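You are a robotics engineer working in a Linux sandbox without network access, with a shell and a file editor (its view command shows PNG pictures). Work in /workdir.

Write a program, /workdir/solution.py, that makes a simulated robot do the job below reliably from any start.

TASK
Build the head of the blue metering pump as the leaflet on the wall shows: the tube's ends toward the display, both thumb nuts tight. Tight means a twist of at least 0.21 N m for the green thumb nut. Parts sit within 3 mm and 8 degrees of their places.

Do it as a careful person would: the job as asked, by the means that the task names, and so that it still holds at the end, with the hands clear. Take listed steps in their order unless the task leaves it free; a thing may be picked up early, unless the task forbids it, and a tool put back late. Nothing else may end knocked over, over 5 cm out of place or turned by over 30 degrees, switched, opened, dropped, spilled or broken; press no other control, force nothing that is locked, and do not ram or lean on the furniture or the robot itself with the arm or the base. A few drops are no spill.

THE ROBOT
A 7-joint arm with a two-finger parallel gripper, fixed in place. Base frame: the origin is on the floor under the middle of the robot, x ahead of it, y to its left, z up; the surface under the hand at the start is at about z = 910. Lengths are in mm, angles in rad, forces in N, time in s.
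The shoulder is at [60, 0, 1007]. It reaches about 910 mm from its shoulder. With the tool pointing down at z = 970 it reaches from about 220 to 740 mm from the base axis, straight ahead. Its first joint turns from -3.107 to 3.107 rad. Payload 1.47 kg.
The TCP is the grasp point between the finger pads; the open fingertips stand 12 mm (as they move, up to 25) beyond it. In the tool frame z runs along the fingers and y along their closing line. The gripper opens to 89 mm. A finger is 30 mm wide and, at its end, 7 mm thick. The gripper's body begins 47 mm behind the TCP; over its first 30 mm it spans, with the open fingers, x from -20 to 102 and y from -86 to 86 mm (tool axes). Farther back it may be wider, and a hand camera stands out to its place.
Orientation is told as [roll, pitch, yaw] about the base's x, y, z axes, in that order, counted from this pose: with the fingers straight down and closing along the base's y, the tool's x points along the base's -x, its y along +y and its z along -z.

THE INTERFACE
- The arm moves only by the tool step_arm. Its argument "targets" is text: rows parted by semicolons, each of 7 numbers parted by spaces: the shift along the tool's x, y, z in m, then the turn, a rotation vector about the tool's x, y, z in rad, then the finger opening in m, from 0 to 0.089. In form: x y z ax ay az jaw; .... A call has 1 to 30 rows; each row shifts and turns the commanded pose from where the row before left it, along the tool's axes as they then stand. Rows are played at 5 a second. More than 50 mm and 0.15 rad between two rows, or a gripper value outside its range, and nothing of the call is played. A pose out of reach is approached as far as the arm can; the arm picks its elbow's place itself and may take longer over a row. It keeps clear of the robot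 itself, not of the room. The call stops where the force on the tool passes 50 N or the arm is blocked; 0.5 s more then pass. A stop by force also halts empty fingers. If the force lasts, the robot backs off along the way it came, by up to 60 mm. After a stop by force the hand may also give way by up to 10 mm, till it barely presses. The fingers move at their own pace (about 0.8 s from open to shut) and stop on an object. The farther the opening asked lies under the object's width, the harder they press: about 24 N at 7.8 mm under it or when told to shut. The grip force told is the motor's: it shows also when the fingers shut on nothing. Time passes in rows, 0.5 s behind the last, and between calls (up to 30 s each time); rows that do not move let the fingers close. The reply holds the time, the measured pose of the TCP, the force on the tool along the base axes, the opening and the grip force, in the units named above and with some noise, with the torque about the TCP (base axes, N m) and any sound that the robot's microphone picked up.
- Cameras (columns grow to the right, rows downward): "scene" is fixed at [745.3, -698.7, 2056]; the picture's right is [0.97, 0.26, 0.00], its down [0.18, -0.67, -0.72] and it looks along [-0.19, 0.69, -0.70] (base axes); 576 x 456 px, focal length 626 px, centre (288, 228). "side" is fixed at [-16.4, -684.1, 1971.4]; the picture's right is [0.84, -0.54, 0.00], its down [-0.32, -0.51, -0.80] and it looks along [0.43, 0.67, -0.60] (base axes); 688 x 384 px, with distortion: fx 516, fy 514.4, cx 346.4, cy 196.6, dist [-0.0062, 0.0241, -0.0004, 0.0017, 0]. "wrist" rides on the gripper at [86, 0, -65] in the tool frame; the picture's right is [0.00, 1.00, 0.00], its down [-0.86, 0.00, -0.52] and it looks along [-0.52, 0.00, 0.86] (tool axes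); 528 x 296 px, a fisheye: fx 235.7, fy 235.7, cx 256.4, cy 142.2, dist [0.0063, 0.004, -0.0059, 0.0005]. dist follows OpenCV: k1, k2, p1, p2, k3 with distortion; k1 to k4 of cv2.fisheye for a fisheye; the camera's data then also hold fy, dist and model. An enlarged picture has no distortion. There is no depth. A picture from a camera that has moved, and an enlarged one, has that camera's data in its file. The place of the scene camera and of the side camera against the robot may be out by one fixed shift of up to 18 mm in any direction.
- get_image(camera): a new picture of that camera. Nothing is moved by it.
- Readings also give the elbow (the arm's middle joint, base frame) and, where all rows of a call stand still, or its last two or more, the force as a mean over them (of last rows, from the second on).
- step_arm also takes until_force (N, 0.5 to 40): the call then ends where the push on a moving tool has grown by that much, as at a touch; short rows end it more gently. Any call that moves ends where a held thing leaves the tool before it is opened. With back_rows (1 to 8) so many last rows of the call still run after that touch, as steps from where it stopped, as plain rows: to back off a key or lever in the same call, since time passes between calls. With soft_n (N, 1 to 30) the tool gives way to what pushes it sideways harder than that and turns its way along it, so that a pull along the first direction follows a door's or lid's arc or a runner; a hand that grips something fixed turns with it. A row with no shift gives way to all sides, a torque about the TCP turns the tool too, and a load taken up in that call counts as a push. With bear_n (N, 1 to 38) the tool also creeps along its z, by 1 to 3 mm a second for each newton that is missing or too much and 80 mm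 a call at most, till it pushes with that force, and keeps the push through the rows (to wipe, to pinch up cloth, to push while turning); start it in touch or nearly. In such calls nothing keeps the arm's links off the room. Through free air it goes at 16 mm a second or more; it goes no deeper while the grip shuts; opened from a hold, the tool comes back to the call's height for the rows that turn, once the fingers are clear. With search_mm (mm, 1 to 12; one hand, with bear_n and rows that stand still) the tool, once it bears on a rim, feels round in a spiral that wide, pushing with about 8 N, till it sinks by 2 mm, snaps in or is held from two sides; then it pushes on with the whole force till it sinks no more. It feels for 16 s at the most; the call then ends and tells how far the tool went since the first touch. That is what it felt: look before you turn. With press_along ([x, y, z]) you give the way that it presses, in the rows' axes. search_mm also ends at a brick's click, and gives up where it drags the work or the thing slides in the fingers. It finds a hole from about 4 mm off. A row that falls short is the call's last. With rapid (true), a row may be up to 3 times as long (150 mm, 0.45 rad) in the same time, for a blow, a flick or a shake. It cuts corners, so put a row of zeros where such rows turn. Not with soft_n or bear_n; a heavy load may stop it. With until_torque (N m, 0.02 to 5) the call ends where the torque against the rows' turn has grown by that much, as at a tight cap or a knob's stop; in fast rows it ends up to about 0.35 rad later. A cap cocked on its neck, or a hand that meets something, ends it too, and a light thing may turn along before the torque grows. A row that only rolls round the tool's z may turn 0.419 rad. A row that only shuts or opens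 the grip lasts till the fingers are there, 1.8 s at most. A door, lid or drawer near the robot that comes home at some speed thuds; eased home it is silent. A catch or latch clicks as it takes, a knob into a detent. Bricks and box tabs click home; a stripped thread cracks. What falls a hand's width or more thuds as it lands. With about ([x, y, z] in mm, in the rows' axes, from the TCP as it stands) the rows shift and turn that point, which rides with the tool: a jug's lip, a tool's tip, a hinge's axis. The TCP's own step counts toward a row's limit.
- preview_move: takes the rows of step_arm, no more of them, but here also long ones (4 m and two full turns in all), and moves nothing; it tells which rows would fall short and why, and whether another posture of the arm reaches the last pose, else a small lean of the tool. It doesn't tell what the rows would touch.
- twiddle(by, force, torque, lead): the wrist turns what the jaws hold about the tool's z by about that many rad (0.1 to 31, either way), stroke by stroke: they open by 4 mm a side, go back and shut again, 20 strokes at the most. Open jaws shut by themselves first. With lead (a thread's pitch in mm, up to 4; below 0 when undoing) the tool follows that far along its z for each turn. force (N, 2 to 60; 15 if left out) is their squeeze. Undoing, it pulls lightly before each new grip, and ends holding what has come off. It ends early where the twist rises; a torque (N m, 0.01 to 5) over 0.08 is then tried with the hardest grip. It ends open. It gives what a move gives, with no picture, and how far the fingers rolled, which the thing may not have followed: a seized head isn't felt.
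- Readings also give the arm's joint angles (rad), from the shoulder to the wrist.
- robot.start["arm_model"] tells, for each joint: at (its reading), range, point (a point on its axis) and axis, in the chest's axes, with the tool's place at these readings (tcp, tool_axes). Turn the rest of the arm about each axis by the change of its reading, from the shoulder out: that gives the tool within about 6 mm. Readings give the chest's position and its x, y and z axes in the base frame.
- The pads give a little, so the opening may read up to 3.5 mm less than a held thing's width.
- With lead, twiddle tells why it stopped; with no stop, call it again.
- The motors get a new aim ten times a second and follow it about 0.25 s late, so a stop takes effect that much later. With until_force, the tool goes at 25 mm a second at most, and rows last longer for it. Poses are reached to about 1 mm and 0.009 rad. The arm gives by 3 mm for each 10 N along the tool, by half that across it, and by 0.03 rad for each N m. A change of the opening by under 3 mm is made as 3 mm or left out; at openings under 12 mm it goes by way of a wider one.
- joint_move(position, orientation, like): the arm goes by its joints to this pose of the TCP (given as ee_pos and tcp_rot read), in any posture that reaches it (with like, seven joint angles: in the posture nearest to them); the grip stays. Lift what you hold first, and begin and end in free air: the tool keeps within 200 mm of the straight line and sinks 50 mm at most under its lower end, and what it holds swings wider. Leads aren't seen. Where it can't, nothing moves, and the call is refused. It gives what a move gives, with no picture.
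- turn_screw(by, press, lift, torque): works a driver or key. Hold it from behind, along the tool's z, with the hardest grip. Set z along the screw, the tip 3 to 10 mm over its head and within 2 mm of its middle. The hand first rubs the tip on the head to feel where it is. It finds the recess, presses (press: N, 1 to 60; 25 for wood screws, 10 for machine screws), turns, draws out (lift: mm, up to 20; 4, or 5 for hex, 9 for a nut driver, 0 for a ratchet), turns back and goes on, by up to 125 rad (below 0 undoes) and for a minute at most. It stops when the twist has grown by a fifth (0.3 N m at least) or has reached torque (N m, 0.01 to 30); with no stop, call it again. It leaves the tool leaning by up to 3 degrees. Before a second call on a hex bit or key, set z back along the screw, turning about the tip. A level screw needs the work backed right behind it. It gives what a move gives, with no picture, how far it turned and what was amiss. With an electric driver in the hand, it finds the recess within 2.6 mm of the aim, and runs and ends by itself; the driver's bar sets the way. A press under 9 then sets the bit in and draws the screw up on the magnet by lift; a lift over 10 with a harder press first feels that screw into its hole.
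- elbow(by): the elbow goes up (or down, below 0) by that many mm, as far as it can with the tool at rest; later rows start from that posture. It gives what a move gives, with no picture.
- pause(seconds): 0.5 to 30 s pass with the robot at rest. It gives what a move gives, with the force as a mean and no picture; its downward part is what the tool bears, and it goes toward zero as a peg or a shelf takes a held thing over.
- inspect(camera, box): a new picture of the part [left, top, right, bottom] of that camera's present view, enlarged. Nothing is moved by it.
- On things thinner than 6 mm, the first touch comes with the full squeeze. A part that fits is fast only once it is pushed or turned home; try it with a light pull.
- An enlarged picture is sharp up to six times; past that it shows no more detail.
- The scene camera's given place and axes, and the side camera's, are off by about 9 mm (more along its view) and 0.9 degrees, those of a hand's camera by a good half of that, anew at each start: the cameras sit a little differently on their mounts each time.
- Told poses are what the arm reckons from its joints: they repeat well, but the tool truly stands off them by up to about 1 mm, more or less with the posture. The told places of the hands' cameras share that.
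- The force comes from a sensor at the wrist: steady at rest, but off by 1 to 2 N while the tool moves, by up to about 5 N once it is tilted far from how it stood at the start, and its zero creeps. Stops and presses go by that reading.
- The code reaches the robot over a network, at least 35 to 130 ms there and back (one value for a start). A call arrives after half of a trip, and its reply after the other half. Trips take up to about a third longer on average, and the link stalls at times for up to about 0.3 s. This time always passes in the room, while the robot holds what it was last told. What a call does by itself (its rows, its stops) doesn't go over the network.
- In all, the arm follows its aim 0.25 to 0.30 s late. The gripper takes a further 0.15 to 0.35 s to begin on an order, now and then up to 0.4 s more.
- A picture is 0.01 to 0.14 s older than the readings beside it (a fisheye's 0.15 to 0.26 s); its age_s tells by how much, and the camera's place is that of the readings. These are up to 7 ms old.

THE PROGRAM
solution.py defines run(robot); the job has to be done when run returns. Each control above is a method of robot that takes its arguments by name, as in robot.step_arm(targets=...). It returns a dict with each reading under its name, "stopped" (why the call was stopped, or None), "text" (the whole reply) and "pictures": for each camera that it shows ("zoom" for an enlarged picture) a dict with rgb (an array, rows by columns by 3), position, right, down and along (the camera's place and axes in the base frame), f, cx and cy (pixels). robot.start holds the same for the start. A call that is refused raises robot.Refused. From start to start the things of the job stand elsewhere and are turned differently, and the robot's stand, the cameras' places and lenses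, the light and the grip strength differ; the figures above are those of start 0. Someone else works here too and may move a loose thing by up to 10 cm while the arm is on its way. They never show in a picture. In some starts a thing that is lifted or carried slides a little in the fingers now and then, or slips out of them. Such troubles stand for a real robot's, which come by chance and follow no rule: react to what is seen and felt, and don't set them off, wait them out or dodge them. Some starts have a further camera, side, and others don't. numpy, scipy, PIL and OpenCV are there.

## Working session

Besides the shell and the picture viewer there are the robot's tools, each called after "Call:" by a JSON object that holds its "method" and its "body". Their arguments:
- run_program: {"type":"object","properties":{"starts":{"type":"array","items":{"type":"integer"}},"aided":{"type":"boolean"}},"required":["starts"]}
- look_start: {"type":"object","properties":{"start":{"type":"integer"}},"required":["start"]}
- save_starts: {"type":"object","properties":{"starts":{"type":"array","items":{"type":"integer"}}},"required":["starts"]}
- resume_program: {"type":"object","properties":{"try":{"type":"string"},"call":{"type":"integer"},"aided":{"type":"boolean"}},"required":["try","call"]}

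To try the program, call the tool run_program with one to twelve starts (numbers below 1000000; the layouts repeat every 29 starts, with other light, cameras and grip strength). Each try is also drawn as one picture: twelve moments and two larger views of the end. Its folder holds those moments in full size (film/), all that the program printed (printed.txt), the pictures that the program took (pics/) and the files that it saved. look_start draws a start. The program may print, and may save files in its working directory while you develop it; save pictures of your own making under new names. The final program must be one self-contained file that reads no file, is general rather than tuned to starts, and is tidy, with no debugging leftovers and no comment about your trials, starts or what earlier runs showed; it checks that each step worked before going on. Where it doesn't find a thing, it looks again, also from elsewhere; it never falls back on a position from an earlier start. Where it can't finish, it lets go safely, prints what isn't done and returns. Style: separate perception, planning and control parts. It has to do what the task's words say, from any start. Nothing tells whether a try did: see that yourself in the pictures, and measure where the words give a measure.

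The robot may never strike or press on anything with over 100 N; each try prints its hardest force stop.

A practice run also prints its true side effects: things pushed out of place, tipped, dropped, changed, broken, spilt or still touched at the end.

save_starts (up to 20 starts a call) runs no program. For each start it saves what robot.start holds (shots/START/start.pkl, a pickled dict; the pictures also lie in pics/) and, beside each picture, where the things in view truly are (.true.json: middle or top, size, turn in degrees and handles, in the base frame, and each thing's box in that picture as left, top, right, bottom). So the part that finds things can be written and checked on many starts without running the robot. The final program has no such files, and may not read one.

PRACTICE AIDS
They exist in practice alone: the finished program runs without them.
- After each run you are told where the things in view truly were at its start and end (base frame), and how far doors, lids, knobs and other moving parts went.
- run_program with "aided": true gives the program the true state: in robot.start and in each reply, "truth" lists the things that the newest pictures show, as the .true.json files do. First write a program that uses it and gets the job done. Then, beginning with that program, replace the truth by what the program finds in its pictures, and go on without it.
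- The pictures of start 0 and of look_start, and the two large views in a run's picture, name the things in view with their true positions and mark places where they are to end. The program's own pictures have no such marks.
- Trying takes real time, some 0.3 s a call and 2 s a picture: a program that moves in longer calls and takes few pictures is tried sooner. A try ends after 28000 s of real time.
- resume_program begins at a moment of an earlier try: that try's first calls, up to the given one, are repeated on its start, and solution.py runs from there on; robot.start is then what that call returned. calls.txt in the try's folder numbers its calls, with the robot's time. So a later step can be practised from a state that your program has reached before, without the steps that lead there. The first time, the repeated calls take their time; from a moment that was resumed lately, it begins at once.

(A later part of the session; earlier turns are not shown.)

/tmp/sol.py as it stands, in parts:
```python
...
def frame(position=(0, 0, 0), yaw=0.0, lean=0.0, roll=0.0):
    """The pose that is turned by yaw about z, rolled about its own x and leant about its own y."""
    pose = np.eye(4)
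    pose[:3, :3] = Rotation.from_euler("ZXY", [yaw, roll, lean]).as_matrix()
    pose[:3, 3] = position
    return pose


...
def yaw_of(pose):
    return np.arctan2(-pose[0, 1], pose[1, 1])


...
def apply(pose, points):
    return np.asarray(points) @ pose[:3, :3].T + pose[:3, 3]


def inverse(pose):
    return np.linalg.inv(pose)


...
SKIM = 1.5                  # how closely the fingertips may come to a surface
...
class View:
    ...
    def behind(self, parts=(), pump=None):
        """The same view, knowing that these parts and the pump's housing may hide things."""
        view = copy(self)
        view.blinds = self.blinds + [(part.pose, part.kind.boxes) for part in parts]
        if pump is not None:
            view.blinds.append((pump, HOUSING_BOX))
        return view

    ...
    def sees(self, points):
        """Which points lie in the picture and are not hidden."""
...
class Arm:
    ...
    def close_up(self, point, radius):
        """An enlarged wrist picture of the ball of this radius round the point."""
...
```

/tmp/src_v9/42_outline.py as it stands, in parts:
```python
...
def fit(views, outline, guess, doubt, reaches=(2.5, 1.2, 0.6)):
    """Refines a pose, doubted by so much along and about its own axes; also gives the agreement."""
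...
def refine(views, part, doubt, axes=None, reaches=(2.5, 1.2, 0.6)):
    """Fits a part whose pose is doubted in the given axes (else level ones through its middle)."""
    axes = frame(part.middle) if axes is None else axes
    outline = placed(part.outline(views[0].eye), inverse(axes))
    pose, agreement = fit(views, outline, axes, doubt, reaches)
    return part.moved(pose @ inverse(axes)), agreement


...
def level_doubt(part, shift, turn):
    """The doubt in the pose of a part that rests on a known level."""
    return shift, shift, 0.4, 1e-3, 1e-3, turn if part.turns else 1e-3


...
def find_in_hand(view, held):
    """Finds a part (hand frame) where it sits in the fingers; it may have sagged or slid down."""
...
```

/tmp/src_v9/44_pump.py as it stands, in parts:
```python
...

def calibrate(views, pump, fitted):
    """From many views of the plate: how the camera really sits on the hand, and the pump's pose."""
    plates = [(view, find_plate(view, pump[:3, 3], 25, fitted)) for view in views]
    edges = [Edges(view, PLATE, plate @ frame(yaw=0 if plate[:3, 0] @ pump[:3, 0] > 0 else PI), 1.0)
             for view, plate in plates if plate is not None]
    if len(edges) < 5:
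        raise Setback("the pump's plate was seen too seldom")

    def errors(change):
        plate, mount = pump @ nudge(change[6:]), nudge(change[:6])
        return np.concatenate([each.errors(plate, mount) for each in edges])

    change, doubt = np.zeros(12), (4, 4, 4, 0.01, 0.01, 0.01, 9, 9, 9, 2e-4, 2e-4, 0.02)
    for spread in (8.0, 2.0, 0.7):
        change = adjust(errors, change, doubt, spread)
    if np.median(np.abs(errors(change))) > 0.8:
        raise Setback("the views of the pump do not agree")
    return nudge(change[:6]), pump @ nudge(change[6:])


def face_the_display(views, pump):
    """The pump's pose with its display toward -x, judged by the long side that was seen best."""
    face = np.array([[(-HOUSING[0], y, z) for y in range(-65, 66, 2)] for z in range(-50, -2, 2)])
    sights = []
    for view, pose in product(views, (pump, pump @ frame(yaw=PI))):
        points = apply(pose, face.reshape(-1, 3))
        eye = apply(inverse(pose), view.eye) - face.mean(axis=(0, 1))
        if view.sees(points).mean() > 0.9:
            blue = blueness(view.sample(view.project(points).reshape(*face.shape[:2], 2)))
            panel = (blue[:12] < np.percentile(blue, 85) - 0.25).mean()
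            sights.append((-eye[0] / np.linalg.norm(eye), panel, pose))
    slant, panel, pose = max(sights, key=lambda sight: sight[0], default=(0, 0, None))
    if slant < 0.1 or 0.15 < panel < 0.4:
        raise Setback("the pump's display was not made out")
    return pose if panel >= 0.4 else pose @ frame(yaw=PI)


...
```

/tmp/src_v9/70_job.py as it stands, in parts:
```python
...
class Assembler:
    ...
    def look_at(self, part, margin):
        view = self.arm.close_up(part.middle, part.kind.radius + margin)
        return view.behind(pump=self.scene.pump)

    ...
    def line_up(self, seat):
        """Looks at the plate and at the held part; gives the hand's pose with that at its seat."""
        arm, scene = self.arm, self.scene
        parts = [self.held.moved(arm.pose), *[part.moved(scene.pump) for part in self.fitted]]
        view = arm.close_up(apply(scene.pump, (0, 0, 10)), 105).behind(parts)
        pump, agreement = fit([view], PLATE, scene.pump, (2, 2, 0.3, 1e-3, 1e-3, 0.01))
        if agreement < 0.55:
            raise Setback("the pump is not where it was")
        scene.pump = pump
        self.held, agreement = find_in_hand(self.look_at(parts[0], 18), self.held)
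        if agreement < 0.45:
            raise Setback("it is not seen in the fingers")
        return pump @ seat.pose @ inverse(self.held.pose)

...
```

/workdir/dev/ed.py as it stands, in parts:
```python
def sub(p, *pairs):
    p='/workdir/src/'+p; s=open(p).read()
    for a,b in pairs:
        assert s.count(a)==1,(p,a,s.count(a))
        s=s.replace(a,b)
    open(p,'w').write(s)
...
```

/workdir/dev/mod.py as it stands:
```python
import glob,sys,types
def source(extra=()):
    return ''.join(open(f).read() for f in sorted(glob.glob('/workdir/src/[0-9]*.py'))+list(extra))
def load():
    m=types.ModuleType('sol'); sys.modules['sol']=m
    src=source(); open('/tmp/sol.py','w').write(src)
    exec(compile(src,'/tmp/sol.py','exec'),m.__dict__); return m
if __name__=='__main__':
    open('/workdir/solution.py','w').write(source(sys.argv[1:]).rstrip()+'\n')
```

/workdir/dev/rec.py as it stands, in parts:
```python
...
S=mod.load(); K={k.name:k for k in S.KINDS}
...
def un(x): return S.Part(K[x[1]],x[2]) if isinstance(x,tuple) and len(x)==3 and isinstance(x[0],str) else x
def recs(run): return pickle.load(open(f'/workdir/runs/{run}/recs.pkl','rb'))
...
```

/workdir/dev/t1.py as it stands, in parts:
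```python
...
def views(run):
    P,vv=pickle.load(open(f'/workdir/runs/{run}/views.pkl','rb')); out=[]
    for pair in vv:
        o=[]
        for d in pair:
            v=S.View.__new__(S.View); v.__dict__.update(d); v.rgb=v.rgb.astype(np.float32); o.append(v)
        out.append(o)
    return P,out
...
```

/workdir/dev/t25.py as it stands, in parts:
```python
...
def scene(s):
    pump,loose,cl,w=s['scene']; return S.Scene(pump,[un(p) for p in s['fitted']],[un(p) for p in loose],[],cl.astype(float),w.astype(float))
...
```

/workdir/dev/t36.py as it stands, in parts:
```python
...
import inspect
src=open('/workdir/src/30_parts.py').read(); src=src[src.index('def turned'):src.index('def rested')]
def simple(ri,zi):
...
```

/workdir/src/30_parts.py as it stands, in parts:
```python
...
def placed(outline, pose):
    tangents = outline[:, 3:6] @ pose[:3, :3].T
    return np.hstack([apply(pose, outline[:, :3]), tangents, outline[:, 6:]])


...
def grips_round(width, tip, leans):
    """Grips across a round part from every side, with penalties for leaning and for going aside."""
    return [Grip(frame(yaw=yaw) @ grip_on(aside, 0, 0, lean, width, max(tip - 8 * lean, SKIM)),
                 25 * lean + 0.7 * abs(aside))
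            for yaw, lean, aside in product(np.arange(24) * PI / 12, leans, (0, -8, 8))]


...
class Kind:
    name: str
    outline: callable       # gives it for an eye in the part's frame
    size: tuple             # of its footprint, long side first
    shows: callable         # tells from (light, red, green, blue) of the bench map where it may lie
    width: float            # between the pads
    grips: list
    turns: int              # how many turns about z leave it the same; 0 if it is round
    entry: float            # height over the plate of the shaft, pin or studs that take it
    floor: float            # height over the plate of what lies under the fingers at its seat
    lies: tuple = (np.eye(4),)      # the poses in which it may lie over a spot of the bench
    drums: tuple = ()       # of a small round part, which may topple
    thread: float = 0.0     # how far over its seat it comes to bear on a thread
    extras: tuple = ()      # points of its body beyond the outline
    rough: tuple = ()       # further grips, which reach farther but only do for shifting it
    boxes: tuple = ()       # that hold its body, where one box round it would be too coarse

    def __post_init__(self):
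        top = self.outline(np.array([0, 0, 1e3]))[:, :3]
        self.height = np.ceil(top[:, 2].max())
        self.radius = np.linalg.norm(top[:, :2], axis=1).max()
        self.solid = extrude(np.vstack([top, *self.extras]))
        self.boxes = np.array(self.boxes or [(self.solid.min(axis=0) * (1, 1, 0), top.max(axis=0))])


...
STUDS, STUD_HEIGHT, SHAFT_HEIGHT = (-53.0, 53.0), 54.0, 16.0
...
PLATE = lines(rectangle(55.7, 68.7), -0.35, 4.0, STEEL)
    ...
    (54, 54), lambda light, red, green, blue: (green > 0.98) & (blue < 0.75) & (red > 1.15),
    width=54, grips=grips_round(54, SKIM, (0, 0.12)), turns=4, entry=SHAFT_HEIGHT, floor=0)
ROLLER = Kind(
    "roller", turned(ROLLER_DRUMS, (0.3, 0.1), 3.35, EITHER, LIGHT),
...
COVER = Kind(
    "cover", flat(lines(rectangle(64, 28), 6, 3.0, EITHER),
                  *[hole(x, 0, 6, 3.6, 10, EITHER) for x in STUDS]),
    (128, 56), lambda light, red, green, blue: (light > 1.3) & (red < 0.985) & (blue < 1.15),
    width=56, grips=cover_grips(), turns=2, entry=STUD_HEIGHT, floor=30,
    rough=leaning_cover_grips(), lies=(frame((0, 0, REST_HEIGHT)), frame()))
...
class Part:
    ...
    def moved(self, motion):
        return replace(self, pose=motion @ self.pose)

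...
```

```bash
cd /workdir/dev; cp -r ../src /tmp/src_v10; time python3 t49.py
```

```text
059_start107 152 n=58 [ 0.72  0.   -0.01] 0.07 a=0.93 | n=63 [ 0.72  0.   -0.01] 0.07 a=0.83
059_start108 194 n=59 [-0.1  -0.47  0.07] -0.02 a=1.00 | n=71 [-0.11 -0.46  0.01] -0.04 a=0.99
059_start109 151 n=41 [-0.26 -0.81 -0.21] -0.29 a=1.00 | n=65 [-1.06 -0.07  0.01] -0.27 a=0.74
059_start110 160 n=52 [-1.02  0.16  0.  ] 0.17 a=1.00 | n=62 [-0.99  0.19  0.13] 0.16 a=1.00
059_start111 191 n=24 [ 0.17 -0.05 -0.02] 0.02 a=1.00 | n=54 [ 0.16 -0.06 -0.09] 0.03 a=1.00
059_start112 195 n=62 [-0.21  0.14 -0.13] 0.02 a=1.00 | n=70 [-0.21  0.13 -0.1 ] 0.02 a=1.00
059_start113 153 n=27 [-0.16 -0.16 -0.15] 0.11 a=1.00 | n=68 [-1.22  0.86 -0.14] 0.01 a=0.87
059_start114 153 n=52 [ 0.41 -0.04 -0.  ] 0.06 a=1.00 | n=62 [ 0.38 -0.03  0.01] 0.02 a=1.00
059_start115 285 n=31 [ 0.22 -0.25 -0.  ] 0.02 a=1.00 | n=59 [ 0.2  -0.25 -0.09] 0.03 a=0.88
059_start134 153 n=25 [-0.01 -0.34 -0.02] 0.03 a=1.00 | n=52 [ 0.02 -0.36 -0.01] 0.01 a=1.00
059_start140 152 n=24 [ 0.01 -0.27 -0.  ] -0.03 a=1.00 | n=53 [-0.03 -0.22 -0.07] 0.01 a=1.00
059_start144 239 n=31 [-0.61  0.06  0.01] 0.02 a=1.00 | n=59 [-0.48  0.01  0.25] 0.02 a=1.00
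063_start116 227 n=48 [ 0.15 -0.87 -0.03] 0.07 a=1.00 | n=58 [ 0.1  -0.85  0.06] 0.05 a=1.00
063_start117 355 n=55 [-0.28  0.17  0.12] 0.21 a=1.00 | n=70 [-0.3   0.15  0.11] 0.17 a=1.00
063_start118 153 n=26 [0.28 0.33 0.02] 0.03 a=0.96 | n=66 [-0.34  1.02 -0.1 ] 0.14 a=1.00
063_start119 385 n=55 [0.36 0.33 0.01] 0.12 a=1.00 | n=64 [ 0.35  0.34 -0.04] 0.11 a=1.00
063_start120 156 n=39 [ 0.31 -0.06  0.07] 0.22 a=1.00 | n=72 [ 0.2  -0.04  0.08] 0.12 a=1.00
063_start121 154 n=11 [0. 0. 0.] 0.00 a=0.00 | n=61 [-0.04  0.31  0.12] -0.05 a=1.00
063_start121 202 n=7 [0. 0. 0.] 0.00 a=0.00 | n=70 [-0.01 -0.05  0.07] 0.02 a=0.96
063_start121 251 n=47 [ 0.28 -0.4   0.13] -0.14 a=1.00 | n=67 [ 0.22 -0.41  0.17] -0.09 a=1.00
063_start122 153 n=61 [ 0.39  0.66 -0.08] 0.23 a=1.00 | n=66 [ 0.26  0.68 -0.01] 0.14 a=1.00
063_start123 155 n=64 [ 0.75  1.13 -0.04] -0.00 a=1.00 | n=67 [ 0.75  1.13 -0.05] -0.00 a=1.00
063_start124 189 n=63 [-0.03 -0.06 -0.02] -0.09 a=1.00 | n=71 [-0.03 -0.07  0.02] -0.08 a=1.00
063_start125 334 n=41 [ 0.18  0.02 -0.03] -0.15 a=1.00 | n=73 [0.03 0.01 0.04] -0.04 a=1.00
063_start126 156 n=62 [0.09 0.25 0.09] -0.06 a=1.00 | n=70 [0.08 0.25 0.07] -0.04 a=1.00
063_start127 229 n=55 [-0.39  0.31  0.04] -0.00 a=1.00 | n=70 [-0.41  0.33 -0.02] -0.02 a=0.98
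real	0m1.777s
user	0m1.852s
sys	0m0.070s
```

```bash
cd /workdir/dev; cat > /tmp/p.py <<'EOF'
from ed import *
sub('30_parts.py',
("""    thread: float = 0.0     # how far over its seat it comes to bear on a thread
""","""    thread: float = 0.0     # how far over its seat it comes to bear on a thread
    play: tuple = (0,)      # turns by which it may be off, where only small details show them
"""),
("""    width=54, grips=grips_round(54, SKIM, (0, 0.12)), turns=4, entry=SHAFT_HEIGHT, floor=0)
""","""    width=54, grips=grips_round(54, SKIM, (0, 0.12)), turns=4, entry=SHAFT_HEIGHT, floor=0,
    play=(0, -0.075, 0.075))
"""))
sub('42_outline.py',
("""    outline = placed(part.outline(views[0].eye), inverse(axes))
    pose, agreement = fit(views, outline, axes, doubt, reaches)
    return part.moved(pose @ inverse(axes)), agreement
""","""    sights = []
    for turn in part.kind.play:
        trial = replace(part, pose=part.pose @ frame(yaw=turn))
        outline = placed(trial.outline(views[0].eye), inverse(axes))
        pose, agreement = fit(views, outline, axes, doubt, reaches)
        sights.append((trial.moved(pose @ inverse(axes)), agreement))
    return max(sights, key=lambda sight: sight[1])
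"""))
sub('44_pump.py',
("""def calibrate(views, pump, fitted):
""","""def find_plate_past(view, pump, fitted, held):
    \"\"\"Refines the pump's pose past a held part, or through the clear cover if that fills the view.\"\"\"
    view = view.behind(part.moved(pump) for part in fitted)
    past = view.behind([held])
    if held.kind is not COVER or past.sees(apply(pump, PLATE[:, :3])).mean() > 0.18:
        view = past
    return fit([view], PLATE, pump, (2, 2, 0.3, 1e-3, 1e-3, 0.01))


def calibrate(views, pump, fitted):
"""))
sub('70_job.py',
("""        arm, scene = self.arm, self.scene
        parts = [self.held.moved(arm.pose), *[part.moved(scene.pump) for part in self.fitted]]
        view = arm.close_up(apply(scene.pump, (0, 0, 10)), 105).behind(parts)
        pump, agreement = fit([view], PLATE, scene.pump, (2, 2, 0.3, 1e-3, 1e-3, 0.01))
""","""        arm, scene, part = self.arm, self.scene, self.held.moved(self.arm.pose)
        view = arm.close_up(apply(scene.pump, (0, 0, 10)), 105)
        pump, agreement = find_plate_past(view, scene.pump, self.fitted, part)
"""),
("self.look_at(parts[0], 18)","self.look_at(part, 18)"))
EOF
PYTHONPATH=. python3 /tmp/p.py; sed -i 's|"""Refines the pump.s pose past a held part, or through the clear cover if that fills the view."""|"""Refines the pump'"'"'s pose past a held part, or through the clear cover if need be."""|' ../src/44_pump.py; grep -n "Refines the pump" ../src/44_pump.py
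cat > t50.py <<'EOF'
from rec import *
import os
runs=[os.path.basename(d) for d in sorted(glob.glob('/workdir/runs/05[469]_*')+glob.glob('/workdir/runs/063_*'))]
for run in runs:
    out=[]
    try: R=recs(run)
    except Exception: continue
    seen=False
    for r in R:
        if r[1] not in('find_in_hand','refine') or r[3][0][1]!='rotor': continue
        v=view(r[2]); p=un(r[3][0])
        if r[1]=='find_in_hand': seen=True; q,a=S.find_in_hand(v,p)
        elif seen: q,a=S.refine([v],p,S.level_doubt(p,0.7,0.03),reaches=(1.5,0.8))
        else: q,a=S.refine([v],p,S.level_doubt(p,1.5,0.01))
        o=un(r[4][0])
        out.append(f"{r[1][:4]} {r[4][1]:.2f}/{np.degrees(S.yaw_of(S.inverse(p.pose)@o.pose)):+.1f} -> {a:.2f}/{np.degrees(S.yaw_of(S.inverse(p.pose)@q.pose)):+.1f}")
    print(run[4:],' | '.join(out))
EOF
time python3 t50.py
```

```text
36:    """Refines the pump's pose past a held part, or through the clear cover if need be."""
start0 refi 0.75/-0.0 -> 0.75/-0.0 | find 0.76/-0.1 -> 0.76/-0.1 | refi 0.74/+0.3 -> 0.74/+0.3
start1 refi 0.87/+0.0 -> 0.87/+0.0 | find 0.80/+0.0 -> 0.80/+0.0 | refi 0.77/+0.3 -> 0.77/+0.3
start15 refi 0.81/+0.0 -> 0.81/+0.0 | find 0.45/+0.1 -> 0.65/+4.2 | refi 0.53/+0.4 -> 0.75/+4.1
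start17 refi 0.84/+0.0 -> 0.84/+0.0 | find 0.72/+0.1 -> 0.72/+0.1 | refi 0.75/-0.0 -> 0.75/-0.0
start18 refi 0.86/+0.0 -> 0.86/+0.0 | find 0.53/-0.1 -> 0.76/-4.1 | refi 0.57/-0.7 -> 0.77/-3.6
start2 refi 0.84/-0.0 -> 0.84/-0.0 | find 0.77/-0.1 -> 0.77/-0.1 | refi 0.75/-0.1 -> 0.75/-0.1
start24 refi 0.90/-0.0 -> 0.90/-0.0 | find 0.76/+0.1 -> 0.76/+0.1 | refi 0.79/+0.2 -> 0.79/+0.2
start28 refi 0.93/-0.0 -> 0.93/-0.0 | find 0.82/-0.1 -> 0.82/-0.1 | refi 0.77/+0.1 -> 0.77/+0.1
start3 refi 0.74/-0.1 -> 0.74/-0.1 | find 0.66/-0.2 -> 0.66/-0.2 | refi 0.66/+0.1 -> 0.66/+0.1
start4 refi 0.80/+0.1 -> 0.80/+0.1 | refi 0.82/-0.0 -> 0.82/-0.0 | find 0.72/-0.2 -> 0.72/-0.2 | refi 0.77/-0.7 -> 0.77/-0.7
start5 refi 0.86/-0.0 -> 0.86/-0.0 | find 0.76/-0.4 -> 0.76/-0.4 | refi 0.76/-0.3 -> 0.76/-0.3
start6 refi 0.85/-0.0 -> 0.85/-0.0 | find 0.77/+0.1 -> 0.77/+0.1 | refi 0.75/+0.5 -> 0.75/+0.5
start100 refi 0.82/+0.0 -> 0.82/+0.0 | find 0.74/-0.1 -> 0.74/-0.1 | refi 0.79/-0.2 -> 0.79/-0.2
start101 refi 0.86/+0.0 -> 0.86/+0.0 | find 0.82/-0.0 -> 0.82/-0.0 | refi 0.78/-0.1 -> 0.78/-0.1
start103 refi 0.82/-0.0 -> 0.82/-0.0 | find 0.74/-0.2 -> 0.74/-0.2 | refi 0.76/+0.1 -> 0.76/+0.1
start106 refi 0.84/-0.1 -> 0.84/-0.1 | find 0.83/-0.0 -> 0.83/-0.0 | refi 0.80/+0.1 -> 0.80/+0.1
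start82 refi 0.95/-0.1 -> 0.95/-0.1 | find 0.81/-0.2 -> 0.81/-0.2 | refi 0.83/+0.1 -> 0.83/+0.1
start86 refi 0.95/+0.0 -> 0.95/+0.0 | find 0.83/-0.3 -> 0.83/-0.3 | refi 0.80/+0.4 -> 0.80/+0.4
start94 refi 0.78/-0.0 -> 0.78/-0.0 | find 0.74/+0.1 -> 0.74/+0.1 | refi 0.76/-0.0 -> 0.76/-0.0
start95 refi 0.82/-0.0 -> 0.82/-0.0 | find 0.67/+0.1 -> 0.67/+0.1 | refi 0.75/-0.2 -> 0.75/-0.2
start96 refi 0.98/+0.0 -> 0.98/+0.0 | find 0.89/-0.2 -> 0.89/-0.2 | refi 0.77/-0.4 -> 0.77/-0.4
start97 refi 0.95/-0.0 -> 0.95/-0.0 | find 0.90/+0.2 -> 0.90/+0.2 | refi 0.76/+0.1 -> 0.76/+0.1
start98 refi 0.75/-0.1 -> 0.75/-0.1 | find 0.69/-0.1 -> 0.69/-0.1 | refi 0.76/+0.3 -> 0.76/+0.3
start99 refi 0.84/-0.0 -> 0.84/-0.0 | find 0.74/+0.1 -> 0.74/+0.1 | refi 0.78/-0.1 -> 0.78/-0.1
start107 refi 0.86/-0.0 -> 0.86/-0.0 | find 0.82/+0.1 -> 0.82/+0.1 | refi 0.78/-0.5 -> 0.78/-0.5
start108 refi 0.72/-0.0 -> 0.72/-0.0 | find 0.67/+0.0 -> 0.67/+0.0 | refi 0.80/-0.0 -> 0.80/-0.0
start109 refi 0.83/-0.0 -> 0.83/-0.0 | find 0.76/+0.1 -> 0.76/+0.1 | refi 0.75/-0.3 -> 0.75/-0.3
start110 refi 0.81/+0.0 -> 0.81/+0.0 | find 0.65/+0.2 -> 0.65/+0.2 | refi 0.70/+0.0 -> 0.70/+0.0
start111 refi 0.96/-0.0 -> 0.96/-0.0 | find 0.87/+0.1 -> 0.87/+0.1 | refi 0.79/+0.1 -> 0.79/+0.1
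start112 refi 0.95/-0.0 -> 0.95/-0.0 | find 0.94/-0.2 -> 0.94/-0.2 | refi 0.74/+0.1 -> 0.74/+0.1
start113 refi 0.86/-0.0 -> 0.86/-0.0 | find 0.78/-0.3 -> 0.78/-0.3 | refi 0.78/-0.1 -> 0.78/-0.1
start114 refi 0.86/+0.0 -> 0.86/+0.0 | find 0.84/-0.0 -> 0.84/-0.0 | refi 0.76/+0.8 -> 0.76/+0.8
start115 refi 0.96/+0.0 -> 0.96/+0.0 | find 0.84/+0.3 -> 0.84/+0.3 | refi 0.78/+0.3 -> 0.78/+0.3
start134 refi 0.80/+0.0 -> 0.80/+0.0 | find 0.78/-0.1 -> 0.78/-0.1 | refi 0.73/-0.1 -> 0.73/-0.1
start140 refi 0.98/-0.0 -> 0.98/-0.0 | find 0.88/+0.2 -> 0.88/+0.2 | refi 0.78/+0.3 -> 0.78/+0.3
start144 refi 0.95/-0.0 -> 0.95/-0.0 | find 0.81/+0.1 -> 0.81/+0.1 | refi 0.78/-0.3 -> 0.78/-0.3
start116 refi 0.76/-0.1 -> 0.76/-0.1 | find 0.71/-0.0 -> 0.71/-0.0 | refi 0.77/+0.1 -> 0.77/+0.1
start117 refi 0.89/-0.0 -> 0.89/-0.0 | find 0.79/+0.1 -> 0.79/+0.1 | refi 0.77/-0.2 -> 0.77/-0.2
start118 refi 0.81/+0.0 -> 0.81/+0.0 | find 0.76/-0.2 -> 0.76/-0.2 | refi 0.75/-0.2 -> 0.75/-0.2
start119 refi 0.80/+0.0 -> 0.80/+0.0 | find 0.69/-0.0 -> 0.69/-0.0 | refi 0.70/-0.1 -> 0.70/-0.1
start120 refi 0.80/+0.1 -> 0.80/+0.1 | find 0.73/-0.1 -> 0.73/-0.1 | refi 0.70/+0.4 -> 0.70/+0.4
start121 refi 0.84/-0.0 -> 0.84/-0.0 | find 0.53/+0.0 -> 0.67/-4.0 | refi 0.52/-0.4 -> 0.71/-3.9
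start122 refi 0.86/+0.0 -> 0.86/+0.0 | find 0.66/-0.0 -> 0.66/-0.0 | refi 0.73/+0.5 -> 0.73/+0.5
start123 refi 0.80/-0.0 -> 0.80/-0.0 | find 0.76/+0.0 -> 0.76/+0.0 | refi 0.77/-0.1 -> 0.77/-0.1
start124 refi 0.83/-0.0 -> 0.83/-0.0 | find 0.85/-0.3 -> 0.85/-0.3 | refi 0.80/-0.2 -> 0.80/-0.2
start125 refi 0.96/+0.0 -> 0.96/+0.0 | find 0.58/+0.0 -> 0.80/+4.8 | refi 0.50/+0.4 -> 0.76/+5.4
start126 refi 0.95/+0.0 -> 0.95/+0.0 | find 0.89/-0.2 -> 0.89/-0.2 | refi 0.77/+0.1 -> 0.77/+0.1
start127 refi 0.81/-0.0 -> 0.81/-0.0 | find 0.54/+0.1 -> 0.79/-4.1 | refi 0.50/-0.5 -> 0.73/-4.6
real	0m11.740s
user	0m11.329s
sys	0m0.339s
```

```bash
cd /workdir/dev; python3 mod.py /workdir/dev/log.py; python3 -c "import ast;ast.parse(open('/workdir/solution.py').read())"; awk 'length>100{print FILENAME": "FNR}' ../src/*.py; cp -r ../src /tmp/src_v11
```

```text
(no output)
```

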